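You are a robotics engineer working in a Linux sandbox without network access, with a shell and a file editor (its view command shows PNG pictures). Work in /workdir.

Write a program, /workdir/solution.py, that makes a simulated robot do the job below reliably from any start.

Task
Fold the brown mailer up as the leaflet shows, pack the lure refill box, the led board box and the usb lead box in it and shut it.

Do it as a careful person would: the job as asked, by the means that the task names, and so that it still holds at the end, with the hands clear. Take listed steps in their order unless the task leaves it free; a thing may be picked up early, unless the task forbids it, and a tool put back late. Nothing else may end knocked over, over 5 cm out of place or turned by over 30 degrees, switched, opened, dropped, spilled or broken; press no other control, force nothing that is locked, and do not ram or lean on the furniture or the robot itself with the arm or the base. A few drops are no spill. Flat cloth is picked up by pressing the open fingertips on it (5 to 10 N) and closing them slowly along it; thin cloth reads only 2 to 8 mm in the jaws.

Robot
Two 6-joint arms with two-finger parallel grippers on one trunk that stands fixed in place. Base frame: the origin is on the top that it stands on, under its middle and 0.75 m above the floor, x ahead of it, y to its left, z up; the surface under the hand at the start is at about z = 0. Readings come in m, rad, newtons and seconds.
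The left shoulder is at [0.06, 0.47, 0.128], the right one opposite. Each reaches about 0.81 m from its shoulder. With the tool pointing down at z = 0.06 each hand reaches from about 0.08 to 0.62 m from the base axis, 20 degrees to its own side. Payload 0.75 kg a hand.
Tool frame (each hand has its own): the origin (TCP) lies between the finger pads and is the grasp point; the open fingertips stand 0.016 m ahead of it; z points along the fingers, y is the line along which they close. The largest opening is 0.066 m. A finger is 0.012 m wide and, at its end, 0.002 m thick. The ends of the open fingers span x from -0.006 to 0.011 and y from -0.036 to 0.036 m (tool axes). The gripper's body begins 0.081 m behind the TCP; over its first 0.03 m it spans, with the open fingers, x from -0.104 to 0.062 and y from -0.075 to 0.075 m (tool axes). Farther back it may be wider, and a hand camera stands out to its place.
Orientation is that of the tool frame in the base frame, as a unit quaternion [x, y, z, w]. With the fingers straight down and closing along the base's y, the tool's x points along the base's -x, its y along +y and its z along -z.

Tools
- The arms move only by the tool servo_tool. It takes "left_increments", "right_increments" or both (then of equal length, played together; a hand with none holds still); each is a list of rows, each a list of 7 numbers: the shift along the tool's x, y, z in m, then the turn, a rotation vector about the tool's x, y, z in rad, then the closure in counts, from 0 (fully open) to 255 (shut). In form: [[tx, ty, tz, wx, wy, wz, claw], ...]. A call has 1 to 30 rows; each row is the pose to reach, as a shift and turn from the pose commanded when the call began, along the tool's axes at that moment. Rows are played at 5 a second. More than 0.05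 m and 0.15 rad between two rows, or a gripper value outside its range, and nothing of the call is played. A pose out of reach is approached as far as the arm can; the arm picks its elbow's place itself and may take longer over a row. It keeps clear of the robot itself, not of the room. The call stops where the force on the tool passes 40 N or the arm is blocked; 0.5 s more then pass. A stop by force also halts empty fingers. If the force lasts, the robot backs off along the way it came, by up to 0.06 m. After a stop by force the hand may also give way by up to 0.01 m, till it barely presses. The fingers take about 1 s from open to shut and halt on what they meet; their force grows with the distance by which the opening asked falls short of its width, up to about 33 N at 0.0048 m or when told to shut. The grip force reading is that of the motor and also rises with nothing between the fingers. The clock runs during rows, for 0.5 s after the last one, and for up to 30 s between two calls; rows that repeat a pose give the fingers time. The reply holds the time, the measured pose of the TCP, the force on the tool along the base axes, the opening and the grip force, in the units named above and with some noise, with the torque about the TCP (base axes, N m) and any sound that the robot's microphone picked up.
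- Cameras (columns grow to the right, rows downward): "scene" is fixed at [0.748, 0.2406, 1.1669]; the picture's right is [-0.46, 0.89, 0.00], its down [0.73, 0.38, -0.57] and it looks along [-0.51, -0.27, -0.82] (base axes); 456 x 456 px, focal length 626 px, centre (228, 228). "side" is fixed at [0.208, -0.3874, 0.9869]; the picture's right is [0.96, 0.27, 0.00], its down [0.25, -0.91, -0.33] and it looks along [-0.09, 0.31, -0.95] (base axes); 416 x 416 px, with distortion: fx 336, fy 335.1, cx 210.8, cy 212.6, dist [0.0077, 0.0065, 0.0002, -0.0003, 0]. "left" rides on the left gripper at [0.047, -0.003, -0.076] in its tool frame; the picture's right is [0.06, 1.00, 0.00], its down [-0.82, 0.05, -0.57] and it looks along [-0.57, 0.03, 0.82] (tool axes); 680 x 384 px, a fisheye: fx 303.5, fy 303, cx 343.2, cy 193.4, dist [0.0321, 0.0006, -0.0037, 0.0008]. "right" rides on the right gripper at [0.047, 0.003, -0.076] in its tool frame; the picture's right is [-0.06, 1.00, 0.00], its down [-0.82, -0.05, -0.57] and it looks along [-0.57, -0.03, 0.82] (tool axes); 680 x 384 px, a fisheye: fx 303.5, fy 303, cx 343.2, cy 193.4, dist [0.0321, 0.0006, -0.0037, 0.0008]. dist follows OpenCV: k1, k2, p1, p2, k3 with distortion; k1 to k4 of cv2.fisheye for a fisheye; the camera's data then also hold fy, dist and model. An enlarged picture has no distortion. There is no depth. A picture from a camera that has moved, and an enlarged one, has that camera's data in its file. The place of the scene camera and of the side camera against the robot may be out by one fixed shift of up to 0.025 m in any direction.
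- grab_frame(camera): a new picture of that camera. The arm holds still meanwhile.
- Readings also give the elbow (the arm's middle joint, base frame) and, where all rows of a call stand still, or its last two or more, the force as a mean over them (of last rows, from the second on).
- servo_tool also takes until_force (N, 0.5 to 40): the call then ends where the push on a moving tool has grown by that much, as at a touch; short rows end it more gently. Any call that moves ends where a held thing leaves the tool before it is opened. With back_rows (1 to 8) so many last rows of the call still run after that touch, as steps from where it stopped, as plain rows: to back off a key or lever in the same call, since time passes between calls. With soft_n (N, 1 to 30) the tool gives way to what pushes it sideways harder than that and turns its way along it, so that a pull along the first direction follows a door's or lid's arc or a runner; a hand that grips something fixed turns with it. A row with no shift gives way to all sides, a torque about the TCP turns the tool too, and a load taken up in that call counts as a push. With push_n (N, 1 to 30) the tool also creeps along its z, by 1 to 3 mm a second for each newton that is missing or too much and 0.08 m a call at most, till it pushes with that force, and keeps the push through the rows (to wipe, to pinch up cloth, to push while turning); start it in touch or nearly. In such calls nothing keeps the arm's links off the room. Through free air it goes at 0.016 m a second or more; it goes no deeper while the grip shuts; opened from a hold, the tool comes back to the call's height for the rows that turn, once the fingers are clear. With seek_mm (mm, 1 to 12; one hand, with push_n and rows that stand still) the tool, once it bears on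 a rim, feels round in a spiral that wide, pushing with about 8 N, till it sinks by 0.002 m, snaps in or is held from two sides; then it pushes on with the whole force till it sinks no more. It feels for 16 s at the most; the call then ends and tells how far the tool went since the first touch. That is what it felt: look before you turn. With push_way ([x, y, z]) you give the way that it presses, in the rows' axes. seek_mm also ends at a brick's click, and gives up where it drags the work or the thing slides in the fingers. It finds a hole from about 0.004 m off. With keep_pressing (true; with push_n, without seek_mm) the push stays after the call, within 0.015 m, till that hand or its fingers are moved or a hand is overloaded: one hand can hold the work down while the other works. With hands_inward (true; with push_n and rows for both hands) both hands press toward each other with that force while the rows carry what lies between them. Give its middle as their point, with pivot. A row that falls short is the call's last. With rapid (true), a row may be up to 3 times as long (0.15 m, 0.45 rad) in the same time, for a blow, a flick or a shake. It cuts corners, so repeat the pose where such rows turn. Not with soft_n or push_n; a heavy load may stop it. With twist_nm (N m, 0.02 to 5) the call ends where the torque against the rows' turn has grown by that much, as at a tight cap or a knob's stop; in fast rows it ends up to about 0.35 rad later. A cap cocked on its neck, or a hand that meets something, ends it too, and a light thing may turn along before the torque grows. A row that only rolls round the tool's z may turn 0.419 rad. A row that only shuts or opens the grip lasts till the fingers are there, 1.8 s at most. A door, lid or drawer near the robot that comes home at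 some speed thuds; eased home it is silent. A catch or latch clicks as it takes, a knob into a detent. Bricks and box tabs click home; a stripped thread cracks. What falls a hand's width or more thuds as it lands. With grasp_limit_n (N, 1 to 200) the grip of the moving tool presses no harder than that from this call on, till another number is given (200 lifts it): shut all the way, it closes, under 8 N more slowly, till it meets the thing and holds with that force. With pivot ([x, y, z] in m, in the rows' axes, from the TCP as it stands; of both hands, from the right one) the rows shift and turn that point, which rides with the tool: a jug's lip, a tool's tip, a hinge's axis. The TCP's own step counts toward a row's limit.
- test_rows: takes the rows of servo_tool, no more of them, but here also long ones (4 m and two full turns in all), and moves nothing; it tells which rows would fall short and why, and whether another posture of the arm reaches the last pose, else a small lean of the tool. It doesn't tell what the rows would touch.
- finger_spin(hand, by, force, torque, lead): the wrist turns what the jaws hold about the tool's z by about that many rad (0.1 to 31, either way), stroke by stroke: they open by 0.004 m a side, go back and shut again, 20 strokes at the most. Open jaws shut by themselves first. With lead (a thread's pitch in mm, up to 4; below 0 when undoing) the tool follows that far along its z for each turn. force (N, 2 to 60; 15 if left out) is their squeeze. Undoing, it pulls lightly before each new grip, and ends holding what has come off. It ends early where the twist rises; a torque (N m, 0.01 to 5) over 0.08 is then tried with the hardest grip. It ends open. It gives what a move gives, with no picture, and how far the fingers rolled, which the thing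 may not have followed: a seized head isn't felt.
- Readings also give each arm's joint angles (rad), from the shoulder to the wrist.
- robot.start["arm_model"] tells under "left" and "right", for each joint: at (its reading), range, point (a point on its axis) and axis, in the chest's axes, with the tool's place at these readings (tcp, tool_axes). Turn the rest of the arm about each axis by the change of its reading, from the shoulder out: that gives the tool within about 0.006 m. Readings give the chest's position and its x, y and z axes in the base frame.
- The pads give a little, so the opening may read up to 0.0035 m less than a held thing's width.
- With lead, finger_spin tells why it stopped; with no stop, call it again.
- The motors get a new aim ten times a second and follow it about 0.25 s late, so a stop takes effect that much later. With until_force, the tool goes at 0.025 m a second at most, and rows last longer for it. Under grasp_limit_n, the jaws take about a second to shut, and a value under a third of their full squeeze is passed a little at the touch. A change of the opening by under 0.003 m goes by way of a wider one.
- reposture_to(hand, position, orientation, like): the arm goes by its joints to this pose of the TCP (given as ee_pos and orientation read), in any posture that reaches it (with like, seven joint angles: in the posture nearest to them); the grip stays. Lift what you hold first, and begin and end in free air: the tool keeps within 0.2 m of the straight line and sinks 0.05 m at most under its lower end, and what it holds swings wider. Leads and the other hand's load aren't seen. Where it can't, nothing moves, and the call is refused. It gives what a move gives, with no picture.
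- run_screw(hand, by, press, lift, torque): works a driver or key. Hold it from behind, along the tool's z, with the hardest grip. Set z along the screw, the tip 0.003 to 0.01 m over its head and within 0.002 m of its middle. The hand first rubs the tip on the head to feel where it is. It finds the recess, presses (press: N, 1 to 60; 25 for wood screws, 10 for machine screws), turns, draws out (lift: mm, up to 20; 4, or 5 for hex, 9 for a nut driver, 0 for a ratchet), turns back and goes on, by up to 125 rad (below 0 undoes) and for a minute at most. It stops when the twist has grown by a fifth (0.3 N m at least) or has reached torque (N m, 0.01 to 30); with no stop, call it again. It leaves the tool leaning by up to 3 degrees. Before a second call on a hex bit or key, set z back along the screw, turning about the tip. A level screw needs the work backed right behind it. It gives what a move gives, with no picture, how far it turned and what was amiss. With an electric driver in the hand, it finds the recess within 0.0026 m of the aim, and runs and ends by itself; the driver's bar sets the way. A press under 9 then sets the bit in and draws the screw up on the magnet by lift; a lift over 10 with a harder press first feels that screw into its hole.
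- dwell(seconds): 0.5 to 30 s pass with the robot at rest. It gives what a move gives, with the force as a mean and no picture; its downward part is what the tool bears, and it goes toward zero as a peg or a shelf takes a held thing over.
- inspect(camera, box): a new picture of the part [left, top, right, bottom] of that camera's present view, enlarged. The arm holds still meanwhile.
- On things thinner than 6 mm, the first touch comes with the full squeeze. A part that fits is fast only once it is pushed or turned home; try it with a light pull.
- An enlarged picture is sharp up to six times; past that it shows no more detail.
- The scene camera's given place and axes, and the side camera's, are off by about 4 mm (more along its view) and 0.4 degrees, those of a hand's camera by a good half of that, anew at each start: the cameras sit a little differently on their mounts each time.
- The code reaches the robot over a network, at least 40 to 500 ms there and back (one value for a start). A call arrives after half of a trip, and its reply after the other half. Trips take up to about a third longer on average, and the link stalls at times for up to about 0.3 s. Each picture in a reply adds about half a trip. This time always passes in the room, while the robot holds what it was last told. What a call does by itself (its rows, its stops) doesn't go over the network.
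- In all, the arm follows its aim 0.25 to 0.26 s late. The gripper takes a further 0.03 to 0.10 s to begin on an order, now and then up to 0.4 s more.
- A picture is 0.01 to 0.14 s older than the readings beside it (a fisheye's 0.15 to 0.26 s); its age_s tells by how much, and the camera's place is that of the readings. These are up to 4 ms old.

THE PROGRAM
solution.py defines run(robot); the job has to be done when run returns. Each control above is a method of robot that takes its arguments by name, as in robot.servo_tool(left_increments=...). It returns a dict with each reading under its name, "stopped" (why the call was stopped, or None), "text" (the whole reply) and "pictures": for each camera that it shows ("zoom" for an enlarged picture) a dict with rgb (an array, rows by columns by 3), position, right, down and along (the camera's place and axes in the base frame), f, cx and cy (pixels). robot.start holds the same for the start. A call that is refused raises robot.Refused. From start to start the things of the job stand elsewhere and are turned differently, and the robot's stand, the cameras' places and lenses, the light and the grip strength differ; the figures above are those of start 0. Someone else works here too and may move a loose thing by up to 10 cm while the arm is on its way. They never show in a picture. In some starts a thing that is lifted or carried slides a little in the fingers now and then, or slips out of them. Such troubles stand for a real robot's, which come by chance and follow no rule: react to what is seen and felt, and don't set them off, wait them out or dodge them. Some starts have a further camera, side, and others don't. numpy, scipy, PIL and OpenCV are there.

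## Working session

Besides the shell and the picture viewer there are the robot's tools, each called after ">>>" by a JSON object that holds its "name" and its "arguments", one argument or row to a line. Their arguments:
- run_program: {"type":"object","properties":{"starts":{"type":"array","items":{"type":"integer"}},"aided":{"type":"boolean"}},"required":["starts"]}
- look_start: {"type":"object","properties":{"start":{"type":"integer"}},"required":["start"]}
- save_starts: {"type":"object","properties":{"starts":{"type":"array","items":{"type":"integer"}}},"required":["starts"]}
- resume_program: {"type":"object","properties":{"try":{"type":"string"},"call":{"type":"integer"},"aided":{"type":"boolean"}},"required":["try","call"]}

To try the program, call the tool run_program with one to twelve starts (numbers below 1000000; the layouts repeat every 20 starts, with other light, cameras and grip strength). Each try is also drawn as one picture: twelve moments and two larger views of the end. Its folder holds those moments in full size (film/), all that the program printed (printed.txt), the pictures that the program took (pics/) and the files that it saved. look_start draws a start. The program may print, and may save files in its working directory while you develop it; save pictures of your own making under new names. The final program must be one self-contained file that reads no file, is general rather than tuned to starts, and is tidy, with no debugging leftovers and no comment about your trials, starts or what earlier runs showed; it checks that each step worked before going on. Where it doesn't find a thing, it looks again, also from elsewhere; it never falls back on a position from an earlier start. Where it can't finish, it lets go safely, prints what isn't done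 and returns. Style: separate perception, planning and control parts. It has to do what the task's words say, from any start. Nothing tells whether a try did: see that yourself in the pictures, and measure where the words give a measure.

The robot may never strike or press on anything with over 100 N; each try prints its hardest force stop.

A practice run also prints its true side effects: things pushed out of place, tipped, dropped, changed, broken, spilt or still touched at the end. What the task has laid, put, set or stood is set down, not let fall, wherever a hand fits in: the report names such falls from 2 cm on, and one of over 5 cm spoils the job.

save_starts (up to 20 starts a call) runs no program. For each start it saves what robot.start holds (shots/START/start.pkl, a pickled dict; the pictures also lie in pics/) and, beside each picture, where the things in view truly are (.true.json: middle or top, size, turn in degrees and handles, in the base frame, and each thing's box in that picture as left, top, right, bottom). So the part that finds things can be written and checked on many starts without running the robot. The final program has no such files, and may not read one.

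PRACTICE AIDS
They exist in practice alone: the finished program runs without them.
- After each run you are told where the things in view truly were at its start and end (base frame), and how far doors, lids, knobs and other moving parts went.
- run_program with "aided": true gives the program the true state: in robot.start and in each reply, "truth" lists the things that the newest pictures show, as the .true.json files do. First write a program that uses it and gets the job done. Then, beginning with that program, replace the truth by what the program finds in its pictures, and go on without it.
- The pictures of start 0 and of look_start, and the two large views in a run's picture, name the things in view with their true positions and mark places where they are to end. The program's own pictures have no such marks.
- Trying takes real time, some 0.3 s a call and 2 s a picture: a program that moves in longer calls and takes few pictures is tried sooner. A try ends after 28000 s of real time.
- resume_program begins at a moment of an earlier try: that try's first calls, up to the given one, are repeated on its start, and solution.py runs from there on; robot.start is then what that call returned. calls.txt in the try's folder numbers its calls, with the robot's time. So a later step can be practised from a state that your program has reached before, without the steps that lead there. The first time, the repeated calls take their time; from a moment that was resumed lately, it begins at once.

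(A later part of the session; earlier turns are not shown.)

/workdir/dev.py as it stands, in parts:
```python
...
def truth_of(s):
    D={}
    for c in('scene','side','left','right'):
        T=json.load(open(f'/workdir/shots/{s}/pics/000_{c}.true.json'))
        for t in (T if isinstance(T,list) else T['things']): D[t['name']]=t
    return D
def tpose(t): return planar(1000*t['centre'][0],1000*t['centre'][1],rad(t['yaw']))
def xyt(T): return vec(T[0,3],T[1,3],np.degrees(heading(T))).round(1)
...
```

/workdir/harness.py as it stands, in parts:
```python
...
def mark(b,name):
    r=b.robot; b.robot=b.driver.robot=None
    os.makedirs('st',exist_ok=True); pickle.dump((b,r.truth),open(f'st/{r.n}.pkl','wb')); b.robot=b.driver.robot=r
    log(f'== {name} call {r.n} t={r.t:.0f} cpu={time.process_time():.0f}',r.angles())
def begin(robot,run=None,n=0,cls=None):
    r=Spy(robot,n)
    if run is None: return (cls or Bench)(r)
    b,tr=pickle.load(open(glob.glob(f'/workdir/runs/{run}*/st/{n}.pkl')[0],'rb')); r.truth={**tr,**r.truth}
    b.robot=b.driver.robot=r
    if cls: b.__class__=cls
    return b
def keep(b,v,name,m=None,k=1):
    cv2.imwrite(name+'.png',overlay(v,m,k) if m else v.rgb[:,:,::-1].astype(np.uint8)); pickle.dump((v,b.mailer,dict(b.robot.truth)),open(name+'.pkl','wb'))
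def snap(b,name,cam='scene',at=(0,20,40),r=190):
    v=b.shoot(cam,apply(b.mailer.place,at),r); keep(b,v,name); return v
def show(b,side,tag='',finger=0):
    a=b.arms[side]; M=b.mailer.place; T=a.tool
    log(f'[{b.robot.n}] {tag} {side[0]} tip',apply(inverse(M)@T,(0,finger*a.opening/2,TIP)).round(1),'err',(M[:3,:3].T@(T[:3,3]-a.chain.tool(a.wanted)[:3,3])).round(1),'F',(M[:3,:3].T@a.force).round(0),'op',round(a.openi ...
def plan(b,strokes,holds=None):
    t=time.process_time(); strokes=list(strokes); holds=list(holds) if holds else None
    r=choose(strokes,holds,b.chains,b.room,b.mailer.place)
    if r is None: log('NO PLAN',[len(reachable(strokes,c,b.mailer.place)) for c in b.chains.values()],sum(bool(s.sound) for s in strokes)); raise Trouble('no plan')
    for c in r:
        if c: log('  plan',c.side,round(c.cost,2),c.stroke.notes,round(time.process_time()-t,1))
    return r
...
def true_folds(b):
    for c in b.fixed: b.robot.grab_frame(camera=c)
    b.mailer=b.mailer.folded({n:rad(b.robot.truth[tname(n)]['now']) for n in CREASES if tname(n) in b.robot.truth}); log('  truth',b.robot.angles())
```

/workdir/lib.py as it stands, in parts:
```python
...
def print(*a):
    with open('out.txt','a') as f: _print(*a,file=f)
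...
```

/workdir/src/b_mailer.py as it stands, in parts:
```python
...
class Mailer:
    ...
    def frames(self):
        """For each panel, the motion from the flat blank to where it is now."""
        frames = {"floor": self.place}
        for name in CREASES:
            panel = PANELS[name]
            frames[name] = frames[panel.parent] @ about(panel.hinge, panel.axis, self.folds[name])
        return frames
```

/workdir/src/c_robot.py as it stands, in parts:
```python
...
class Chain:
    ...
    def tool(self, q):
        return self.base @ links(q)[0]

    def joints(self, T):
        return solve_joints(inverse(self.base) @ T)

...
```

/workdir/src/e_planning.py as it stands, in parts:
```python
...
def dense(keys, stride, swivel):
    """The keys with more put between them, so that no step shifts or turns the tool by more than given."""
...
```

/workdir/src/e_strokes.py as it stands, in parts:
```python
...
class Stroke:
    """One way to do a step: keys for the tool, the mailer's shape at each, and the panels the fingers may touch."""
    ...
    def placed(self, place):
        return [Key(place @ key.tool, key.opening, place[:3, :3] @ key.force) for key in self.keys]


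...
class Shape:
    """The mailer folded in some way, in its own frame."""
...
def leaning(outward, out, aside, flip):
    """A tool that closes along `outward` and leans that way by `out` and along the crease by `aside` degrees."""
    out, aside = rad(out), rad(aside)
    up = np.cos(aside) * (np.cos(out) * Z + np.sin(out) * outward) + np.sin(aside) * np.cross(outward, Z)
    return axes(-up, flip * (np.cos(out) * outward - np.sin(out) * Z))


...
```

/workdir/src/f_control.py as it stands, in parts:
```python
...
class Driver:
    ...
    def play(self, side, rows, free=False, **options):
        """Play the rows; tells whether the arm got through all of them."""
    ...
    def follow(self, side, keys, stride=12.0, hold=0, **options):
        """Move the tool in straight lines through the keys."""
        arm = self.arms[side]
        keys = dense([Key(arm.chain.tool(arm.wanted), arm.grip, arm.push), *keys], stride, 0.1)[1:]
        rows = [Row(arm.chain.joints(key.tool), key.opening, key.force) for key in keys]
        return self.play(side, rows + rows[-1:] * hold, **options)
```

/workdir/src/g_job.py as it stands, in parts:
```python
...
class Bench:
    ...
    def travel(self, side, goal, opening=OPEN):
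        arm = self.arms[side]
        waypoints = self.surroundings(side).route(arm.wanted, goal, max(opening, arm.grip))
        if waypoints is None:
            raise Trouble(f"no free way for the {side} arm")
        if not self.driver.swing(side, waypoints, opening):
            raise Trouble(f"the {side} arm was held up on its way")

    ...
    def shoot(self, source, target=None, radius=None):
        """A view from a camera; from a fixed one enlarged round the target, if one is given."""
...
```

```bash
cd /workdir; cat src/f_control.py src/g_job.py harness.py dev.py solution.py o; cat t4.py
```

```text
# ======================================================================================
# Control
# ======================================================================================

class Trouble(Exception):
    """A step did not go as it should."""


Row = namedtuple("Row", "q opening force")


class Servo:
    """One soft arm: turns wanted joint angles into commands that allow for sag, friction and a push."""

    FRICTION = vec(4, 14, 8.5, 4, 4.5, 4.5) * 1e-3
    STIFFNESS = vec(100, 265, 227, 30, 37, 20) * 1e3
    SAG = vec(0, 42, 28, 40, 30, 0) * 1e-6

    def __init__(self, side, reading):
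        self.side, self.chain = side, Chain(side)
        self.read(reading)
        self.command = pose(np.diag([-1.0, 1, -1]), self.read_pose[:3, 3])
        self.bias, self.slack, self.friction = np.zeros(6), np.zeros(6), self.FRICTION.copy()
        self.grip, self.push, self.aim = OPEN, np.zeros(3), self.read_q

    def read(self, reading):
        side = self.side
        self.read_pose = pose(Rotation.from_quat(reading[side + "_orientation"]).as_matrix(),
                              1000 * np.array(reading[side + "_ee_pos"]))
        self.read_q = self.joints_for(self.read_pose)
        self.opening = 1000 * reading[side + "_opening"]
        self.force = np.array(reading.get(side + "_mean force", reading[side + "_force"]))

    def joints_for(self, read_pose):
        return solve_joints(inverse(self.chain.nominal) @ read_pose)

    @property
    def q(self):
        return self.read_q + self.chain.zeros

    @property
    def tool(self):
        return self.chain.tool(self.q)

    @property
    def wanted(self):
        """The true joint angles that the last row asked for."""
        return self.aim + self.chain.zeros

    def droop(self, q, force=np.zeros(3)):
        """How far the command must lead the joints to carry the hand and to push with this force."""
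        T, elbow, wrist, hinges = links(q)
        origins = np.array([0 * elbow, 0 * elbow, elbow, wrist, wrist, wrist])
        weight = np.cross(hinges, apply(T, -120 * Z) - origins)[:, 2]
        return self.SAG * weight + self.bias + np.cross(hinges, apply(T, TIP * Z) - origins) @ force / self.STIFFNESS

    def commands(self, rows):
        poses, before = [], self.read_q
        for row in rows:
            q = row.q - self.chain.zeros
            self.slack = np.clip(self.slack + (q - before) / 0.0015, -1, 1)
            poses.append(self.chain.nominal @ links(q + self.droop(q, row.force) + self.friction * self.slack)[0])
            before = q
        return poses

    def lead(self):
        return wrap(self.joints_for(self.command) - self.read_q) - self.droop(self.read_q)

    def learn(self, q_before):
        """After a move through free air, bring sag and friction nearer to what the joints did."""
        miss = (self.lead() - self.friction * self.slack) * (np.abs(self.slack) > 0.99)
        miss = np.clip(miss, -0.01, 0.01) * (np.abs(self.read_q - q_before) > 0.002)
        self.bias += 0.35 * miss
        self.friction = np.clip(self.friction + 0.2 * miss * self.slack, 0.5 * self.FRICTION, 1.6 * self.FRICTION)
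        self.take_up_slack()

    def take_up_slack(self):
        self.slack = np.clip(self.lead() / self.friction, -1, 1)


class Driver:
    """Plays paths on the robot and keeps its latest readings."""

    def __init__(self, robot):
        self.robot = robot
        self.arms = {side: Servo(side, robot.start) for side in SHOULDERS}
        self.heard = ""

    def note(self, reply):
        for arm in self.arms.values():
            arm.read(reply)
        return reply

    def play(self, side, rows, free=False, **options):
        """Play the rows; tells whether the arm got through all of them."""
        arm = self.arms[side]
        for part in np.array_split(np.arange(len(rows)), -(-len(rows) // 30)):
            chunk, q_before = [rows[i] for i in part], arm.read_q
            poses = arm.commands(chunk)
            steps = [inverse(arm.command) @ T for T in poses]
            increments = [[*(T[:3, 3] / 1000).tolist(), *rotvec(T).tolist(),
                           float(np.clip(255 * (1 - row.opening / OPEN), 0, 255))] for T, row in zip(steps, chunk)]
            reply = self.note(self.robot.servo_tool(**{side + "_increments": increments}, **options))
            self.heard += reply["text"]
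            arm.command, arm.aim = poses[-1], chunk[-1].q - arm.chain.zeros
            arm.grip, arm.push = chunk[-1].opening, chunk[-1].force
            if reply["stopped"] or "out of reach" in reply["text"]:
                for halted in self.arms.values() if reply["stopped"] else [arm]:
                    halted.command, halted.aim, halted.push = halted.read_pose, halted.read_q, np.zeros(3)
                    halted.take_up_slack()
                return False
            if free:
                arm.learn(q_before)
        return True

    def swing(self, side, waypoints, opening=None):
        """Move through free air, straight in joint space from waypoint to waypoint."""
        arm = self.arms[side]
        opening = arm.grip if opening is None else opening
        path = joint_path([arm.wanted, *waypoints], 30, 0.12)
        return self.play(side, [Row(q, opening, np.zeros(3)) for q in path[1:]], free=True)

    def follow(self, side, keys, stride=12.0, hold=0, **options):
        """Move the tool in straight lines through the keys."""
        arm = self.arms[side]
        keys = dense([Key(arm.chain.tool(arm.wanted), arm.grip, arm.push), *keys], stride, 0.1)[1:]
        rows = [Row(arm.chain.joints(key.tool), key.opening, key.force) for key in keys]
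        return self.play(side, rows + rows[-1:] * hold, **options)


# ======================================================================================
# The job
# ======================================================================================

PARKED = {side: vec(-s * 0.15, -0.75, 2.1, 0, 1.6, 0) for side, s in (("left", -1), ("right", 1))}


class Bench:
    """Moves the arms about safely and looks at things; holds what is known of the scene."""

    def __init__(self, robot):
        self.robot, self.driver = robot, Driver(robot)
        self.arms = self.driver.arms
        self.calibration, self.room, self.mailer = Calibration(), Room(), None
        self.fixed = {name: View(picture, name) for name, picture in robot.start["pictures"].items()
                      if name not in SHOULDERS}
        self.rng = np.random.default_rng(1)

    def posture(self, side):
        arm = self.arms[side]
        return arm.chain, arm.q, arm.opening

    def surroundings(self, side):
        card = card_points(self.mailer) if self.mailer else np.zeros((0, 3))
        return Surroundings(self.arms[side].chain, self.room, card, self.posture(OTHER[side]))

    def travel(self, side, goal, opening=OPEN):
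        arm = self.arms[side]
        waypoints = self.surroundings(side).route(arm.wanted, goal, max(opening, arm.grip))
        if waypoints is None:
            raise Trouble(f"no free way for the {side} arm")
        if not self.driver.swing(side, waypoints, opening):
            raise Trouble(f"the {side} arm was held up on its way")

    def park(self, *sides):
        for side in sides:
            if np.abs(self.arms[side].wanted - PARKED[side]).max() > 0.2:
                self.travel(side, PARKED[side])

    def shoot(self, source, target=None, radius=None):
        """A view from a camera; from a fixed one enlarged round the target, if one is given."""
        if target is None or source in SHOULDERS:
            picture = self.robot.grab_frame(camera=source)["pictures"][source]
        else:
            whole = self.fixed[source]
            half = min(radius * whole.focal[0] / np.linalg.norm(target - whole.pose[:3, 3]), whole.size[0] / 2)
            middle = np.clip(whole.project(target), half, np.array(whole.size) - half)
            box = [int(v) for v in (*(middle - half), *(middle + half))]
            picture = self.robot.inspect(camera=source, box=box)["pictures"]["zoom"]
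        view = View(picture, source, self.arms[source].read_q if source in SHOULDERS else None)
        view.pose = self.calibration.camera(view)
        view.hide_robot([self.posture(side) for side in SHOULDERS], source)
        return view

    def calibrate(self):
        """Look at the flat blank from many postures and learn where hands and cameras truly are."""
        def use(view):
            self.calibration.sight(view, self.mailer)
            self.mailer = self.calibration.solve(self.mailer)
            for name, arm in self.arms.items():
                arm.chain = Chain(name, self.calibration.errors[name])

        for source in self.fixed:
            use(self.shoot(source, apply(self.mailer.place, 60 * Y), 270))
        for side, arm in self.arms.items():
            visited = []
            while self.calibration.count(side) < 7:
                if len(visited) == 14:
                    raise Trouble(f"the {side} hand's camera does not make out the blank")
                self.travel(side, self.fresh_viewpoint(side, visited))
                visited.append(arm.q)
                use(self.shoot(side))
            self.park(side)

    def fresh_viewpoint(self, side, visited):
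        """A free posture that shows the blank and differs most from the visited ones."""
        chain, around = self.arms[side].chain, self.surroundings(side)
        targets = apply(self.mailer.place, self.rng.uniform((-70, -20, 0), (70, 110, 0), (3000, 3)))
        farthest = 300 if visited else 380
        q = viewpoints(chain, targets, (farthest - 110, farthest), (0, 55), len(targets), self.rng)
        scale = vec(3, 2, 2, 1.5, 1.5, 0.7)
        novelty = cdist(q * scale, np.array(visited) * scale).min(1) if visited else -np.abs(q - PARKED[side]).sum(1)
        for candidate in q[np.argsort(-np.minimum(novelty, 2.2) - 0.2 * self.rng.random(len(q)))]:
            if around.gaps(candidate[None], OPEN)[0] > 55:
                return candidate
        raise Trouble(f"the {side} hand cannot get a look at the blank")

    @property
    def chains(self):
        return {side: arm.chain for side, arm in self.arms.items()}

    def perform(self, choice, stride=10.0):
        keys = choice.stroke.placed(self.mailer.place)
        self.travel(choice.side, choice.joints[0], keys[0].opening)
        return self.driver.follow(choice.side, keys[1:], stride)

    def let_go(self, hold):
        keys = hold.stroke.placed(self.mailer.place)
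        self.driver.follow(hold.side, keys[-2::-1])
"""dev harness: from harness import *; b=begin(robot[,run,n]); mark(b,name)"""
import os
os.environ.setdefault('OMP_NUM_THREADS','1')
from dev import *
import dev,builtins,time,traceback
def log(*a):
    with open('out.txt','a') as f: builtins.print(*a,file=f)
dev.print=log
def short(n): return ''.join(w[0] for w in n.split()).upper()
class Spy:
    def __init__(s,robot,n=0):
        s.robot=robot; s.start=robot.start; s.Refused=robot.Refused; s.n=n; s.truth={}; s.see(robot.start); s.t=robot.start.get('time',0); s.verbose=True
    def see(s,r):
        for t in s.truth.values(): t['old']=True
        for t in r.get('truth',[]): s.truth[t['name'].replace('brown mailer ','')]=t
    def __getattr__(s,name):
        def f(**k):
            s.n+=1; r=getattr(s.robot,name)(**k); s.see(r); s.t=r.get('time',s.t)
            if name in('servo_tool','dwell'):
                ex=[l for l in r['text'].split('\n') if not l.startswith(('time','left_','right_','chest','left joints','right joints','stops so far'))]
                if ex: log('   TEXT',s.n,[e[:170] for e in ex])
            return r
        return f
    def angles(s):
        if 'brown mailer' not in s.truth: return ''
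        m=s.truth['brown mailer']
        return '| '+' '.join(f"{short(n)}={t['now']:.0f}{'?' if t.get('old') else ''}" for n,t in sorted(s.truth.items()) if 'now' in t and abs(t['now'])>1.5)+f" | {[round(1000*c) for c in m['centre']]} {m['yaw']:.0f} t{m['tilt']}"
def mark(b,name):
    r=b.robot; b.robot=b.driver.robot=None
    os.makedirs('st',exist_ok=True); pickle.dump((b,r.truth),open(f'st/{r.n}.pkl','wb')); b.robot=b.driver.robot=r
    log(f'== {name} call {r.n} t={r.t:.0f} cpu={time.process_time():.0f}',r.angles())
def begin(robot,run=None,n=0,cls=None):
    r=Spy(robot,n)
    if run is None: return (cls or Bench)(r)
    b,tr=pickle.load(open(glob.glob(f'/workdir/runs/{run}*/st/{n}.pkl')[0],'rb')); r.truth={**tr,**r.truth}
    b.robot=b.driver.robot=r
    if cls: b.__class__=cls
    return b
def keep(b,v,name,m=None,k=1):
    cv2.imwrite(name+'.png',overlay(v,m,k) if m else v.rgb[:,:,::-1].astype(np.uint8)); pickle.dump((v,b.mailer,dict(b.robot.truth)),open(name+'.pkl','wb'))
def snap(b,name,cam='scene',at=(0,20,40),r=190):
    v=b.shoot(cam,apply(b.mailer.place,at),r); keep(b,v,name); return v
def show(b,side,tag='',finger=0):
    a=b.arms[side]; M=b.mailer.place; T=a.tool
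    log(f'[{b.robot.n}] {tag} {side[0]} tip',apply(inverse(M)@T,(0,finger*a.opening/2,TIP)).round(1),'err',(M[:3,:3].T@(T[:3,3]-a.chain.tool(a.wanted)[:3,3])).round(1),'F',(M[:3,:3].T@a.force).round(0),'op',round(a.opening,1),b.robot.angles())
def plan(b,strokes,holds=None):
    t=time.process_time(); strokes=list(strokes); holds=list(holds) if holds else None
    r=choose(strokes,holds,b.chains,b.room,b.mailer.place)
    if r is None: log('NO PLAN',[len(reachable(strokes,c,b.mailer.place)) for c in b.chains.values()],sum(bool(s.sound) for s in strokes)); raise Trouble('no plan')
    for c in r:
        if c: log('  plan',c.side,round(c.cost,2),c.stroke.notes,round(time.process_time()-t,1))
    return r
def stepwise(b,c,cuts,tag='',finger=0,stride=10.):
    keys=c.stroke.placed(b.mailer.place); b.travel(c.side,c.joints[0],keys[0].opening); i=1
    for j in list(cuts)+[len(keys)]:
        ok=b.driver.follow(c.side,keys[i:j],stride); show(b,c.side,f'{tag}{j-1}',finger); i=j
        if not ok: return False
    return True
LONG={'front':'front wall','back':'back wall','lid':'lid','tuck':'tuck flap','front ear':'front ear','back ear':'back ear','wing':'lid wing','outer':'outer wall','top':'wall top','inner':'inner wall'}
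def tname(n): return LONG[n] if isinstance(n,str) else ('left ','right ')[n[1]>0]+LONG[n[0]]
def true_folds(b):
    for c in b.fixed: b.robot.grab_frame(camera=c)
    b.mailer=b.mailer.folded({n:rad(b.robot.truth[tname(n)]['now']) for n in CREASES if tname(n) in b.robot.truth}); log('  truth',b.robot.angles())
import glob,os,pickle,json,sys
for _f in sorted(glob.glob('/workdir/src/*.py')): exec(compile(open(_f).read(),_f,'exec'))
np.set_printoptions(precision=2,suppress=True,linewidth=200)
def sheet(ims,out='/workdir/my/g.png',n=2,H=None):
    H=H or max(i.shape[0] for i in ims)
    ims=[cv2.resize(i,(int(i.shape[1]*H/i.shape[0]),H),interpolation=cv2.INTER_AREA) if i.shape[0]!=H else i for i in ims]
    rows=[np.hstack(ims[i:i+n]) for i in range(0,len(ims),n)]; W=max(r.shape[1] for r in rows)
    cv2.imwrite(out,np.vstack([np.pad(r,((0,0),(0,W-r.shape[1]),(0,0))) for r in rows]))
def overlay(v,m,k=1,text=''):
    im=cv2.resize(v.rgb[:,:,::-1].astype(np.uint8),None,fx=k,fy=k,interpolation=cv2.INTER_CUBIC)
    us=cv2.resize(v.usable,None,fx=k,fy=k,interpolation=cv2.INTER_NEAREST)==0; im[us,0]=np.minimum(im[us,0],195)+60
    for u in outline_in(v,m.frames())[2]: cv2.circle(im,tuple((((u+.5)*k-.5)*8).astype(int)),9,(0,0,255),-1,cv2.LINE_AA,3)
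    cv2.putText(im,text,(4,16),0,0.5,(0,255,255),1)
    return im
def truth_of(s):
    D={}
    for c in('scene','side','left','right'):
        T=json.load(open(f'/workdir/shots/{s}/pics/000_{c}.true.json'))
        for t in (T if isinstance(T,list) else T['things']): D[t['name']]=t
    return D
def tpose(t): return planar(1000*t['centre'][0],1000*t['centre'][1],rad(t['yaw']))
def xyt(T): return vec(T[0,3],T[1,3],np.degrees(heading(T))).round(1)
def wire(im,v,T,pts,col,k=1):
    P=apply(T,pts); P=np.concatenate([np.linspace(a,b,8) for a,b in zip(P,np.roll(P,-1,0))])
    cv2.polylines(im,[(((v.project(P)+.5)*k-.5)*8).clip(-2e4,2e4).astype(np.int32)],True,col,1,cv2.LINE_AA,3)
import sys; sys.path.insert(0,'/workdir')
from harness import *
def run(robot):
    b=begin(robot)
    b.room=Room(planar(221,-322,rad(-91)),planar(592,-40,rad(-90)))
    b.park('left','right')
    V=[b.shoot(c) for c in b.fixed]
    for v in V: v.shades=shades(v)
    sc,P=find_blank(V); b.mailer=Mailer(P)
    b.calibrate()
    for k,e in b.calibration.errors.items(): log(k,(e*np.where(Calibration.SPREADS[k]<1,57.3,1)).round(1))
    log(xyt(b.mailer.place)); mark(b,'calibrated')
    S=Shape(b.mailer.folds)
    w,h=plan(b,edge_lifts(S,'front',WALL,(-70,-35,35,70)),floor_holds(S))
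    stepwise(b,h,[2],'hold'); stepwise(b,w,[2,3,4,6,10],'lift'); true_folds(b); snap(b,'a','side')
    mark(b,'lifted')
#!/bin/bash
d=$(ls -d /workdir/runs/* | sort | tail -1); echo $d; cut -c1-${W:-260} $d/out.txt; tail -8 $d/printed.txt | cut -c1-200
if [ $# -gt 0 ]; then python3 - "$@" <<F
import sys; sys.path.insert(0,'/workdir')
from lib import *
import glob
fs=[]
for a in sys.argv[3:]: fs+=sorted(glob.glob('$d/'+a+'.png'),key=os.path.getmtime)
sheet(fs,'/workdir/my/g.png',int(sys.argv[1]),int(sys.argv[2]))
F
fi
from harness import *
import harness; harness.log=builtins.print
b,_=pickle.load(open(glob.glob('runs/017*/st/42.pkl')[0],'rb')); S=Shape(b.mailer.folds)
w,h=plan(b,edge_lifts(S,'front',WALL,(-70,-35,35,70)),floor_holds(S))
S=S.but({'front':24})
w,h=plan(b,wall_pushes(S,'front',(-70,-35,35,70),128),floor_holds(S))
```

View /workdir/start0/pics/000_scene.png

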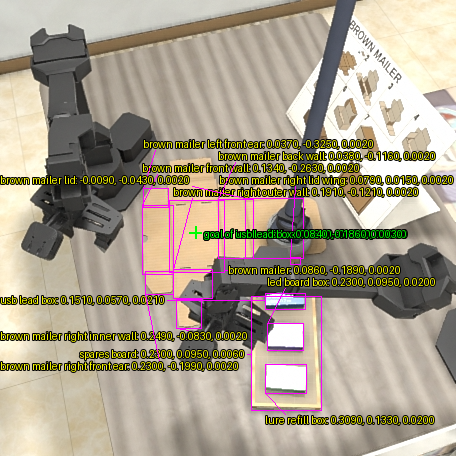

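```bash
cd /workdir; ls my | head -80; ls runs; python3 - <<'E'
from dev import *
for s in range(20):
    D=truth_of(s)
    m=D['brown mailer']; 
    names=[n for n in D if 'leaflet' in n or 'board' in n and 'led' not in n]
    print(s,xyt(tpose(m)),[(n[:8],xyt(tpose(D[n])).round().tolist()) for n in names if 'yaw' in D[n]])
E
```

```text
cal016.pkl
g.png
g2.png
leaf.png
ortho.png
sc_a.png
sc_b.png
sd_a.png
002_start9
003_start9
004_start9
005_start9
006_start8
007_start8
008_start8
009_start8
010_start2
010_start8
011_start8
012_start8
013_start8
014_start15
015_start8
016_start8
017_start8
0 [  86. -189.   33.] [('spares b', [230.0, 95.0, 116.0])]
1 [  91. -124.   31.] [('spares b', [407.0, 21.0, 6.0])]
2 [ 231.    8. -130.] [('spares b', [363.0, -331.0, 84.0])]
3 [110. 164. -72.] [('spares b', [272.0, -290.0, -94.0]), ('mailer l', [539.0, 24.0, -95.0])]
4 [ 269. -150.  112.] [('spares b', [298.0, 272.0, 40.0])]
5 [ 111. -163.   71.] [('spares b', [391.0, 70.0, 170.0])]
6 [ 103. -186.   52.] [('spares b', [186.0, 156.0, -126.0])]
7 [  73. -231.   20.] [('spares b', [228.0, 125.0, 131.0])]
8 [ 206.  -16. -109.] [('spares b', [221.0, -322.0, -91.0])]
9 [167.  85. -85.] [('spares b', [244.0, -313.0, 14.0]), ('mailer l', [585.0, 86.0, -96.0])]
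10 [  44. -201.   79.] [('spares b', [151.0, 185.0, 25.0])]
11 [242.  95. -63.] [('spares b', [284.0, -311.0, 132.0])]
12 [ 172.   97. -118.] [('spares b', [96.0, -238.0, 100.0])]
13 [  75. -229.   18.] [('spares b', [220.0, 132.0, -109.0])]
14 [ 223.  141. -104.] [('spares b', [354.0, -230.0, 27.0])]
15 [  77. -215.   10.] [('spares b', [409.0, 80.0, -137.0])]
16 [184.  79. -71.] [('spares b', [352.0, -344.0, -86.0])]
17 [159. 157. -81.] [('spares b', [258.0, -232.0, -71.0]), ('mailer l', [580.0, 14.0, -86.0])]
18 [ 170.   66. -108.] []
19 [ 200.  102. -114.] [('mailer l', [581.0, 45.0, -96.0])]
```

>>> {"name": "run_program", "arguments": {
  "starts": [8,28,48],
  "aided": true
}}

```text
start 8: the program ran to its end; ended at 238 s after 54 calls; force stops 0; side effects: mailer is still touched; picture: runs/018_start8/film.png
truly, at the start (base frame, m): brown mailer middle [0.206, -0.016, 0.002], turned -109.0 degrees; lure refill box middle [0.133, -0.321, 0.02], turned -94.0 degrees; brown mailer inside top [0.21, -0.018, 0.003], turned -109.0 degrees; led board box middle [0.221, -0.322, 0.02], turned -91.0 degrees; usb lead box middle [0.309, -0.322, 0.021], turned -87.0 degrees; spares board middle [0.221, -0.322, 0.006], turned -91.0 degrees; brown mailer right lid wing middle [0.338, -0.172, 0.002], turned to 0.0 degrees (shut 90.0, open 0.0); brown mailer right back ear middle [0.251, -0.153, 0.002], turned to 0.0 degrees (shut 90.0, open 0.0); brown mailer right inner wall middle [0.143, -0.2, 0.002], turned to 0.0 degrees (shut 90.0, open 0.0); brown mailer left inner wall middle [0.269, 0.167, 0.002], turned to 0.0 degrees (shut 90.0, open 0.0); brown mailer right wall top middle [0.154, -0.168, 0.002], turned to 0.0 degrees (shut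 90.0, open 0.0); brown mailer right outer wall middle [0.166, -0.135, 0.002], turned to -0.0 degrees (shut 90.0, open 0.0); brown mailer left wall top middle [0.258, 0.135, 0.002], turned to 0.0 degrees (shut 90.0, open 0.0); brown mailer lid middle [0.371, -0.073, 0.002], turned to -0.0 degrees (shut 90.0, open 0.0); brown mailer tuck flap middle [0.449, -0.099, 0.002], turned to -0.0 degrees (shut 90.0, open 0.0); brown mailer back wall middle [0.29, -0.045, 0.002], turned to -0.0 degrees (shut 90.0, open 0.0)
truly, at the end (base frame, m): brown mailer middle [0.21, -0.018, 0.002], turned -111.0 degrees; lure refill box middle [0.133, -0.321, 0.02], turned -94.0 degrees; brown mailer inside top [0.214, -0.02, 0.003], turned -111.0 degrees; led board box middle [0.221, -0.322, 0.02], turned -91.0 degrees; usb lead box middle [0.309, -0.322, 0.021], turned -87.0 degrees; brown mailer right outer wall middle [0.165, -0.135, 0.002], turned to 0.0 degrees (shut 90.0, open 0.0); brown mailer front wall middle [0.128, 0.013, 0.002], turned to 0.5 degrees (shut 90.0, open 0.0); brown mailer right wall top middle [0.153, -0.167, 0.002], turned to -0.0 degrees (shut 90.0, open 0.0); brown mailer right back ear middle [0.25, -0.157, 0.002], turned to 0.0 degrees (shut 90.0, open 0.0); brown mailer right front ear middle [0.088, -0.094, 0.002], turned to 0.0 degrees (shut 90.0, open 0.0); brown mailer left front ear middle [0.171, 0.12, 0.002], turned to 0.0 degrees (shut 90.0, open 0.0); brown mailer back wall middle [0.293, -0.05, 0.002], turned to 0.0 degrees (shut 90.0, open 0.0); brown mailer right inner wall middle [0.141, -0.199, 0.002], turned to -0.0 degrees (shut 90.0, open 0.0); brown mailer left outer wall middle [0.255, 0.099, 0.002], turned to 0.0 degrees (shut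 90.0, open 0.0); brown mailer right lid wing middle [0.336, -0.179, 0.002], turned to 0.0 degrees (shut 90.0, open 0.0); brown mailer left wall top middle [0.268, 0.131, 0.002], turned to 0.0 degrees (shut 90.0, open 0.0)
truly, parts that move: brown mailer right lid wing turns from 90 (shut) to 0 (open) degrees: 0 at the start, 0 to 0 on the way, 0 at the end; brown mailer right back ear turns from 90 (shut) to 0 (open) degrees: 0 at the start, 0 to 0 on the way, 0 at the end; brown mailer right inner wall turns from 90 (shut) to 0 (open) degrees: 0 at the start, 0 to 0 on the way, -0 at the end; brown mailer left inner wall turns from 90 (shut) to 0 (open) degrees: 0 at the start, 0 to 0 on the way, 0 at the end; brown mailer right wall top turns from 90 (shut) to 0 (open) degrees: 0 at the start, 0 to 0 on the way, -0 at the end; brown mailer right outer wall turns from 90 (shut) to 0 (open) degrees: -0 at the start, -0 to -0 on the way, 0 at the end; brown mailer left wall top turns from 90 (shut) to 0 (open) degrees: 0 at the start, 0 to 0 on the way, 0 at the end; brown mailer lid turns from 90 (shut) to 0 (open) degrees: -0 at the start, -0 to -0 on the way, -0 at the end

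start 28: the program ran to its end; ended at 210 s after 53 calls; force stops 0; side effects: mailer is still touched; picture: runs/018_start28/film.png
truly, at the start (base frame, m): brown mailer middle [0.206, -0.016, 0.002], turned -109.0 degrees; lure refill box middle [0.133, -0.321, 0.02], turned -94.0 degrees; brown mailer inside top [0.21, -0.018, 0.003], turned -109.0 degrees; led board box middle [0.221, -0.322, 0.02], turned -91.0 degrees; usb lead box middle [0.309, -0.323, 0.021], turned -87.0 degrees; spares board middle [0.221, -0.322, 0.006], turned -91.0 degrees; brown mailer left inner wall middle [0.269, 0.167, 0.002], turned to 0.0 degrees (shut 90.0, open 0.0); brown mailer right lid wing middle [0.337, -0.172, 0.002], turned to 0.0 degrees (shut 90.0, open 0.0)
truly, at the end (base frame, m): brown mailer middle [0.21, -0.018, 0.002], turned -111.0 degrees; lure refill box middle [0.133, -0.321, 0.02], turned -94.0 degrees; brown mailer inside top [0.214, -0.02, 0.003], turned -111.0 degrees; led board box middle [0.221, -0.322, 0.02], turned -91.0 degrees; usb lead box middle [0.309, -0.323, 0.021], turned -87.0 degrees; brown mailer right outer wall middle [0.165, -0.135, 0.002], turned to 0.1 degrees (shut 90.0, open 0.0); brown mailer right wall top middle [0.153, -0.167, 0.002], turned to -0.0 degrees (shut 90.0, open 0.0); brown mailer front wall middle [0.128, 0.013, 0.002], turned to 0.8 degrees (shut 90.0, open 0.0); brown mailer right back ear middle [0.25, -0.157, 0.002], turned to 0.0 degrees (shut 90.0, open 0.0); brown mailer right front ear middle [0.088, -0.095, 0.002], turned to 0.0 degrees (shut 90.0, open 0.0); brown mailer left front ear middle [0.17, 0.12, 0.002], turned to 0.0 degrees (shut 90.0, open 0.0); brown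 mailer back wall middle [0.292, -0.05, 0.002], turned to 0.0 degrees (shut 90.0, open 0.0); brown mailer right inner wall middle [0.14, -0.199, 0.002], turned to -0.0 degrees (shut 90.0, open 0.0); brown mailer left outer wall middle [0.255, 0.099, 0.002], turned to 0.0 degrees (shut 90.0, open 0.0); brown mailer right lid wing middle [0.336, -0.179, 0.002], turned to 0.0 degrees (shut 90.0, open 0.0); brown mailer left wall top middle [0.267, 0.131, 0.002], turned to -0.0 degrees (shut 90.0, open 0.0)
truly, parts that move: brown mailer left inner wall turns from 90 (shut) to 0 (open) degrees: 0 at the start, 0 to 0 on the way, 0 at the end; brown mailer right lid wing turns from 90 (shut) to 0 (open) degrees: 0 at the start, 0 to 0 on the way, 0 at the end; brown mailer left wall top turns from 90 (shut) to 0 (open) degrees: 0 at the start, 0 to 0 on the way, -0 at the end; brown mailer right inner wall turns from 90 (shut) to 0 (open) degrees: 0 at the start, 0 to 0 on the way, -0 at the end; brown mailer right wall top turns from 90 (shut) to 0 (open) degrees: 0 at the start, 0 to 0 on the way, -0 at the end; brown mailer right back ear turns from 90 (shut) to 0 (open) degrees: 0 at the start, 0 to 0 on the way, 0 at the end; brown mailer left front ear turns from 90 (shut) to 0 (open) degrees: -0 at the start, -0 to -0 on the way, 0 at the end; brown mailer left outer wall turns from 90 (shut) to 0 (open) degrees: -0 at the start, -0 to -0 on the way, 0 at the end

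start 48: the program ran to its end; ended at 238 s after 53 calls; force stops 0; side effects: mailer is still touched; picture: runs/018_start48/film.png
truly, at the start (base frame, m): brown mailer middle [0.206, -0.016, 0.002], turned -109.0 degrees; lure refill box middle [0.133, -0.321, 0.02], turned -94.0 degrees; brown mailer inside top [0.21, -0.018, 0.003], turned -109.0 degrees; led board box middle [0.221, -0.322, 0.02], turned -91.0 degrees; usb lead box middle [0.309, -0.323, 0.021], turned -87.0 degrees; spares board middle [0.221, -0.322, 0.006], turned -91.0 degrees; brown mailer right lid wing middle [0.337, -0.172, 0.002], turned to 0.0 degrees (shut 90.0, open 0.0); brown mailer right inner wall middle [0.143, -0.2, 0.002], turned to 0.0 degrees (shut 90.0, open 0.0); brown mailer right back ear middle [0.251, -0.153, 0.002], turned to 0.0 degrees (shut 90.0, open 0.0); brown mailer right wall top middle [0.154, -0.168, 0.002], turned to 0.0 degrees (shut 90.0, open 0.0); brown mailer right outer wall middle [0.166, -0.135, 0.002], turned to -0.0 degrees (shut 90.0, open 0.0); brown mailer lid middle [0.371, -0.073, 0.002], turned to -0.0 degrees (shut 90.0, open 0.0); brown mailer left inner wall middle [0.269, 0.167, 0.002], turned to 0.0 degrees (shut 90.0, open 0.0); brown mailer tuck flap middle [0.449, -0.099, 0.002], turned to -0.0 degrees (shut 90.0, open 0.0); brown mailer back wall middle [0.29, -0.045, 0.002], turned to -0.0 degrees (shut 90.0, open 0.0); brown mailer right front ear middle [0.087, -0.097, 0.002], turned to -0.0 degrees (shut 90.0, open 0.0)
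truly, at the end (base frame, m): brown mailer middle [0.212, -0.019, 0.002], turned -112.0 degrees; lure refill box middle [0.133, -0.321, 0.02], turned -94.0 degrees; brown mailer inside top [0.216, -0.021, 0.003], turned -112.0 degrees; led board box middle [0.221, -0.322, 0.02], turned -91.0 degrees; usb lead box middle [0.309, -0.323, 0.021], turned -87.0 degrees; brown mailer right outer wall middle [0.165, -0.135, 0.002], turned to 0.0 degrees (shut 90.0, open 0.0); brown mailer front wall middle [0.13, 0.013, 0.002], turned to 0.2 degrees (shut 90.0, open 0.0); brown mailer right wall top middle [0.152, -0.168, 0.002], turned to -0.0 degrees (shut 90.0, open 0.0); brown mailer right back ear middle [0.249, -0.158, 0.002], turned to 0.0 degrees (shut 90.0, open 0.0); brown mailer right front ear middle [0.089, -0.094, 0.002], turned to 0.0 degrees (shut 90.0, open 0.0); brown mailer left front ear middle [0.174, 0.12, 0.002], turned to 0.0 degrees (shut 90.0, open 0.0); brown mailer back wall middle [0.294, -0.052, 0.002], turned to 0.0 degrees (shut 90.0, open 0.0); brown mailer right inner wall middle [0.14, -0.199, 0.002], turned to -0.0 degrees (shut 90.0, open 0.0); brown mailer left outer wall middle [0.258, 0.097, 0.002], turned to 0.0 degrees (shut 90.0, open 0.0); brown mailer right lid wing middle [0.335, -0.182, 0.002], turned to 0.0 degrees (shut 90.0, open 0.0); brown mailer left wall top middle [0.271, 0.129, 0.002], turned to -0.0 degrees (shut 90.0, open 0.0)
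truly, parts that move: brown mailer right lid wing turns from 90 (shut) to 0 (open) degrees: 0 at the start, 0 to 0 on the way, 0 at the end; brown mailer right inner wall turns from 90 (shut) to 0 (open) degrees: 0 at the start, 0 to 0 on the way, -0 at the end; brown mailer right back ear turns from 90 (shut) to 0 (open) degrees: 0 at the start, 0 to 0 on the way, 0 at the end; brown mailer right wall top turns from 90 (shut) to 0 (open) degrees: 0 at the start, 0 to 0 on the way, -0 at the end; brown mailer right outer wall turns from 90 (shut) to 0 (open) degrees: -0 at the start, -0 to -0 on the way, 0 at the end; brown mailer lid turns from 90 (shut) to 0 (open) degrees: -0 at the start, -0 to -0 on the way, -0 at the end; brown mailer left inner wall turns from 90 (shut) to 0 (open) degrees: 0 at the start, 0 to 0 on the way, 0 at the end; brown mailer tuck flap turns from 90 (shut) to 0 (open) degrees: -0 at the start, -0 to -0 on the way, -0 at the end
```

```bash
cd /workdir; for d in runs/018*; do echo $d; cut -c1-220 $d/out.txt; done
```

```text
runs/018_start28
left [ 0.8 -1.  -0.7 -4.2 -0.1 -2.1 -4.4  0.4 -4.5  0.6  0.4  0.  -1.5 -0.4  1.3 -0.1 -0.4  0.1]
right [ 2.1 -0.3  0.3 -7.   1.8 -2.6  1.3  1.7 -1.3 -0.9 -0.3  0.  -2.2  1.7  0.3  0.1 -0.3  0.2]
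scene [11.2 -8.6 -1.4 -0.1 -0.1 -0.2]
side [ 6.4 -3.9 -7.4  0.1 -0.1 -0.2]
[ 201.1  -20.3 -109.2]
== calibrated call 40 t=184 cpu=96 |  | [206, -16, 2] -109 t0
  plan left 1.84 {'along': 35, 'out': 10, 'aside': 20} 3.9
  plan right 0.0 {'x': 72, 'y': 0, 'azimuth': 0, 'lean': 0, 'roll': 45} 3.9
[42] hold1 r tip [74.5  1.1  8.9] err [ 1.3 -0.1  0.9] F [0. 0. 2.] op 0.0 |  | [206, -16, 2] -109 t0
[43] hold2 r tip [76.6  1.3  1.6] err [ 3.2  0.  -1.4] F [-3. -0. 23.] op 0.0 |  | [206, -16, 2] -109 t0
[45] lift1 l tip [ -36.  -115.7    4. ] err [-2.5 -1.  -1.1] F [-1. -2.  7.] op 24.4 |  | [206, -16, 2] -109 t0
[46] lift2 l tip [ -35.7 -108.3    4.2] err [-2.2 -1.5 -0.4] F [-3. -2. -0.] op 24.5 |  | [206, -16, 2] -109 t0
[47] lift3 l tip [ -34.5 -103.6    4.4] err [-1.   3.1 -0.2] F [ -4. -10.   3.] op 25.9 |  | [208, -17, 1] -110 t0
[48] lift5 l tip [-37.5 -95.8  12.5] err [-4.1  9.9 -2.9] F [ 0.  0. -4.] op 24.4 |  | [210, -18, 2] -111 t0
[49] lift9 l tip [-41.4 -79.1  45.6] err [-7.6  4.2 -7.9] F [ 0.  1. -3.] op 24.4 |  | [210, -18, 2] -111 t0
[50] lift10 l tip [-35.3 -93.6  63.8] err [-1.8  0.9 -1.7] F [ 4.  3. -0.] op 24.4 |  | [210, -18, 2] -111 t0
  truth |  | [210, -18, 2] -111 t0
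== lifted call 53 t=210 cpu=102 |  | [210, -18, 2] -111 t0
runs/018_start48
left [ 0.8  0.2 -0.7 -4.2 -0.3 -1.6 -2.4  0.4 -2.1 -0.3  0.1  0.   1.9 -1.2  3.3  0.1  0.  -0.4]
right [ 2.  -0.   0.5 -7.   1.7 -2.9  3.4  3.3 -0.4 -0.6 -0.4  0.   0.9 -0.7 -5.7 -0.2  0.1  0.2]
scene [ -1.  -12.1  -2.8   0.   -0.1  -0.2]
side [-4.6 -9.9  0.2 -0.   0.1 -0.3]
[ 205.1  -19.8 -109.3]
== calibrated call 40 t=207 cpu=101 |  | [206, -16, 2] -109 t0
  plan left 1.89 {'along': 35, 'out': 10, 'aside': 20} 2.8
  plan right 0.0 {'x': 72, 'y': 0, 'azimuth': 0, 'lean': 0, 'roll': 135} 2.8
[42] hold1 r tip [73.1 -0.   7.9] err [ 2.2 -1.2 -0.1] F [-0.  0.  2.] op 0.0 |  | [206, -16, 2] -109 t0
[43] hold2 r tip [74.1  1.   1.6] err [ 3.1 -0.3 -1.4] F [-4. -1. 24.] op 0.0 |  | [206, -16, 2] -109 t0
[45] lift1 l tip [ -35.8 -114.2    4.5] err [-2.4  0.6 -0.6] F [-3. -2.  9.] op 23.7 |  | [206, -16, 2] -109 t0
[46] lift2 l tip [ -35.1 -109.2    4.5] err [-1.6 -2.4 -0.1] F [-6. -6.  5.] op 24.2 |  | [206, -16, 2] -109 t0
[47] lift3 l tip [ -35.2 -105.9    4.6] err [-1.7  0.8 -0. ] F [ -4. -13.   5.] op 25.5 |  | [207, -17, 2] -109 t0
[48] lift5 l tip [-38.9 -99.5   9.8] err [-5.3  6.3 -5.6] F [-0. -4. -5.] op 24.2 | FW=5 | [211, -19, 2] -111 t0
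[49] lift9 l tip [-42.  -77.5  45.5] err [-8.2  5.8 -8. ] F [ 1. -0. -3.] op 23.6 |  | [212, -19, 2] -112 t0
[50] lift10 l tip [-35.8 -93.8  62.3] err [-2.2  0.8 -3.2] F [ 3.  2. -1.] op 23.6 |  | [212, -19, 2] -112 t0
  truth |  | [212, -19, 2] -112 t0
== lifted call 53 t=235 cpu=105 |  | [212, -19, 2] -112 t0
runs/018_start8
left [ 1.   0.1 -0.6 -4.1 -0.4 -2.3 -5.5 -2.2 -2.3 -0.2  0.1  0.  -2.1 -1.7  2.2  0.1 -0.   0.2]
right [ 2.2  0.2  0.4 -7.1  1.6 -2.6  2.5  0.2  0.2 -0.4 -0.4  0.  -1.6  2.3  2.5 -0.3 -0.1 -0.1]
scene [10.4  4.9 -4.1 -0.3 -0.1 -0.1]
side [ 5.7  6.2 -3.5  0.1 -0.  -0.3]
[ 202.7  -22.7 -109. ]
== calibrated call 41 t=209 cpu=100 |  | [206, -16, 2] -109 t0
  plan left 1.88 {'along': 35, 'out': 10, 'aside': 20} 3.8
  plan right 0.0 {'x': 72, 'y': 0, 'azimuth': 0, 'lean': 0, 'roll': 135} 3.8
[43] hold1 r tip [72.6  1.   6.7] err [ 1.6 -0.3 -1.3] F [-1. -1.  2.] op 0.0 |  | [206, -16, 2] -109 t0
[44] hold2 r tip [72.9  0.6  2.1] err [ 2.  -0.7 -0.9] F [-2. -2. 26.] op 0.0 |  | [206, -16, 2] -109 t0
[46] lift1 l tip [ -36.3 -115.2    4.3] err [-2.9 -0.6 -0.8] F [-2. -0.  4.] op 23.6 |  | [206, -16, 2] -109 t0
[47] lift2 l tip [ -35.9 -109.9    4.1] err [-2.4 -3.1 -0.4] F [-4. -4.  2.] op 24.3 |  | [206, -16, 2] -109 t0
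[48] lift3 l tip [ -36.5 -106.5    4.3] err [-3.   0.2 -0.3] F [ -4. -13.   8.] op 25.5 |  | [207, -17, 2] -109 t0
[49] lift5 l tip [ -39.4 -101.8    9.4] err [-5.7  4.1 -5.9] F [-0. -7. -5.] op 24.6 | FW=5 | [210, -18, 2] -111 t0
[50] lift9 l tip [-42.5 -78.6  45. ] err [-8.7  4.8 -8.5] F [ 0. -0. -3.] op 23.5 |  | [210, -18, 2] -111 t0
[51] lift10 l tip [-37.1 -95.5  61.7] err [-3.5 -0.8 -3.7] F [ 1.  1. -2.] op 23.5 |  | [210, -18, 2] -111 t0
  truth |  | [210, -18, 2] -111 t0
== lifted call 54 t=236 cpu=105 |  | [210, -18, 2] -111 t0
```

```bash
cd /workdir
cat > solution.py <<'E'
import sys; sys.path.insert(0,'/workdir')
from harness import *
def span_lifts(shape, name, reach, places, angle=50, press=14.):
    panel = PANELS[name]
    for along, aside, flip in itertools.product(places, (-36, -18, 0, 18, 36), (-1, 1)):
        stroke = Stroke([name, panel.parent], abs(aside) / 40, along=along, aside=aside, flip=flip)
        anvil = panel.hinge + along * panel.axis + (reach-59) * panel.outward + CARD/2*Z
        R = leaning(panel.outward, 2.3, aside, flip)
        anvil = anvil + 6*abs(np.sin(rad(aside)))*Z
        stroke.add(shape, R, anvil+25*Z, 65, -flip)
        stroke.add(shape, R, anvil+4*Z, 65, -flip)
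        stroke.add(shape, R, anvil, 65, -flip, -press*Z)
        stroke.add(shape, R, anvil, 58, -flip, -press*Z)
        for a in np.linspace(0,angle,6)[1:]:
            raised=shape.but({name:a})
            stroke.add(raised, raised.frames[name][:3,:3]@R, raised.at(name,*anvil), 58, -flip, -press*Z)
        R=raised.frames[name][:3,:3]@R; p=raised.at(name,*anvil)
        stroke.add(raised,R,p-2*R[:,2],66,-flip)
        stroke.add(raised,R,p-30*R[:,2]+10*Z,66,-flip)
        yield stroke
def run(robot):
    b=begin(robot,'018_start8',41)
    S=Shape(b.mailer.folds)
    w,h=plan(b,span_lifts(S,'front',WALL,(-65,-35,35,65)))
    keys=w.stroke.placed(b.mailer.place); s=w.side; f=-w.stroke.notes['flip']
    b.travel(s,w.joints[0],keys[0].opening)
    b.driver.follow(s,keys[1:2],hold=1); show(b,s,'over',f)
    b.driver.follow(s,keys[2:3],hold=1); show(b,s,'press',f)
    a=b.arms[s]
    def go(ks,op,**o):
        ks=dense([Key(a.chain.tool(a.wanted),a.grip,a.push),*ks],6,0.06)[1:]
        b.driver.play(s,[Row(a.chain.joints(k.tool),op,k.force) for k in ks],**o)
    go([keys[3]]*5,50,grasp_limit_n=8); show(b,s,'grip',f); keep(b,b.shoot(s),'a')
    for i in (4,5,6,8):
        go([keys[i]],50); show(b,s,f'k{i}',f)
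    keep(b,b.shoot(s),'b');snap(b,'c','side')
    b.driver.follow(s,keys[9:],grasp_limit_n=200); true_folds(b)
    mark(b,'lifted')
E
```

```text
(no output)
```

>>> {"name": "resume_program", "arguments": {
  "try": "018_start8",
  "call": 41,
  "aided": true
}}

```text
start 8: the program ran to its end; ended at 230 s after 14 calls; force stops 0; side effects: none; picture: runs/019_start8/film.png
truly, at the start (base frame, m): brown mailer middle [0.206, -0.016, 0.002], turned -109.0 degrees; lure refill box middle [0.133, -0.321, 0.02], turned -94.0 degrees; brown mailer inside top [0.21, -0.018, 0.003], turned -109.0 degrees; led board box middle [0.221, -0.322, 0.02], turned -91.0 degrees; usb lead box middle [0.309, -0.322, 0.021], turned -87.0 degrees; spares board middle [0.221, -0.322, 0.006], turned -91.0 degrees; brown mailer right lid wing middle [0.338, -0.172, 0.002], turned to 0.0 degrees (shut 90.0, open 0.0); brown mailer right back ear middle [0.251, -0.153, 0.002], turned to 0.0 degrees (shut 90.0, open 0.0); brown mailer right inner wall middle [0.143, -0.2, 0.002], turned to 0.0 degrees (shut 90.0, open 0.0); brown mailer left inner wall middle [0.269, 0.167, 0.002], turned to 0.0 degrees (shut 90.0, open 0.0); brown mailer right wall top middle [0.154, -0.168, 0.002], turned to 0.0 degrees (shut 90.0, open 0.0); brown mailer right outer wall middle [0.166, -0.135, 0.002], turned to -0.0 degrees (shut 90.0, open 0.0); brown mailer left wall top middle [0.258, 0.135, 0.002], turned to 0.0 degrees (shut 90.0, open 0.0); brown mailer lid middle [0.371, -0.073, 0.002], turned to -0.0 degrees (shut 90.0, open 0.0); brown mailer tuck flap middle [0.449, -0.099, 0.002], turned to -0.0 degrees (shut 90.0, open 0.0); brown mailer back wall middle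 [0.29, -0.045, 0.002], turned to -0.0 degrees (shut 90.0, open 0.0)
truly, at the end (base frame, m): brown mailer middle [0.207, -0.016, 0.002], turned -109.0 degrees; lure refill box middle [0.133, -0.321, 0.02], turned -94.0 degrees; brown mailer inside top [0.21, -0.017, 0.003], turned -109.0 degrees; led board box middle [0.221, -0.322, 0.02], turned -91.0 degrees; usb lead box middle [0.309, -0.322, 0.021], turned -87.0 degrees; brown mailer left front ear middle [0.161, 0.121, 0.002], turned to 0.2 degrees (shut 90.0, open 0.0); brown mailer front wall middle [0.123, 0.012, 0.002], turned to 0.2 degrees (shut 90.0, open 0.0); brown mailer left outer wall middle [0.247, 0.103, 0.002], turned to 0.0 degrees (shut 90.0, open 0.0); brown mailer left wall top middle [0.258, 0.136, 0.002], turned to -0.0 degrees (shut 90.0, open 0.0); brown mailer left inner wall middle [0.269, 0.168, 0.002], turned to -0.0 degrees (shut 90.0, open 0.0); brown mailer left back ear middle [0.326, 0.065, 0.002], turned to 0.0 degrees (shut 90.0, open 0.0); brown mailer back wall middle [0.29, -0.044, 0.002], turned to -0.1 degrees (shut 90.0, open 0.0); brown mailer right front ear middle [0.088, -0.097, 0.002], turned to 0.0 degrees (shut 90.0, open 0.0); brown mailer right outer wall middle [0.166, -0.134, 0.002], turned to 0.1 degrees (shut 90.0, open 0.0); brown mailer right back ear middle [0.252, -0.153, 0.002], turned to 0.1 degrees (shut 90.0, open 0.0); brown mailer left lid wing middle [0.406, 0.028, 0.002], turned to 0.0 degrees (shut 90.0, open 0.0)
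truly, parts that move: brown mailer right lid wing turns from 90 (shut) to 0 (open) degrees: 0 at the start, 0 to 0 on the way, 0 at the end; brown mailer right back ear turns from 90 (shut) to 0 (open) degrees: 0 at the start, 0 to 0.1 on the way, 0.1 at the end; brown mailer right inner wall turns from 90 (shut) to 0 (open) degrees: 0 at the start, 0 to 0 on the way, 0 at the end; brown mailer left inner wall turns from 90 (shut) to 0 (open) degrees: 0 at the start, 0 to 0 on the way, -0 at the end; brown mailer right wall top turns from 90 (shut) to 0 (open) degrees: 0 at the start, 0 to 0 on the way, -0 at the end; brown mailer right outer wall turns from 90 (shut) to 0 (open) degrees: -0 at the start, -0 to 0.1 on the way, 0.1 at the end; brown mailer left wall top turns from 90 (shut) to 0 (open) degrees: 0 at the start, 0 to 0 on the way, -0 at the end; brown mailer lid turns from 90 (shut) to 0 (open) degrees: -0 at the start, -0 to -0 on the way, -0 at the end
```

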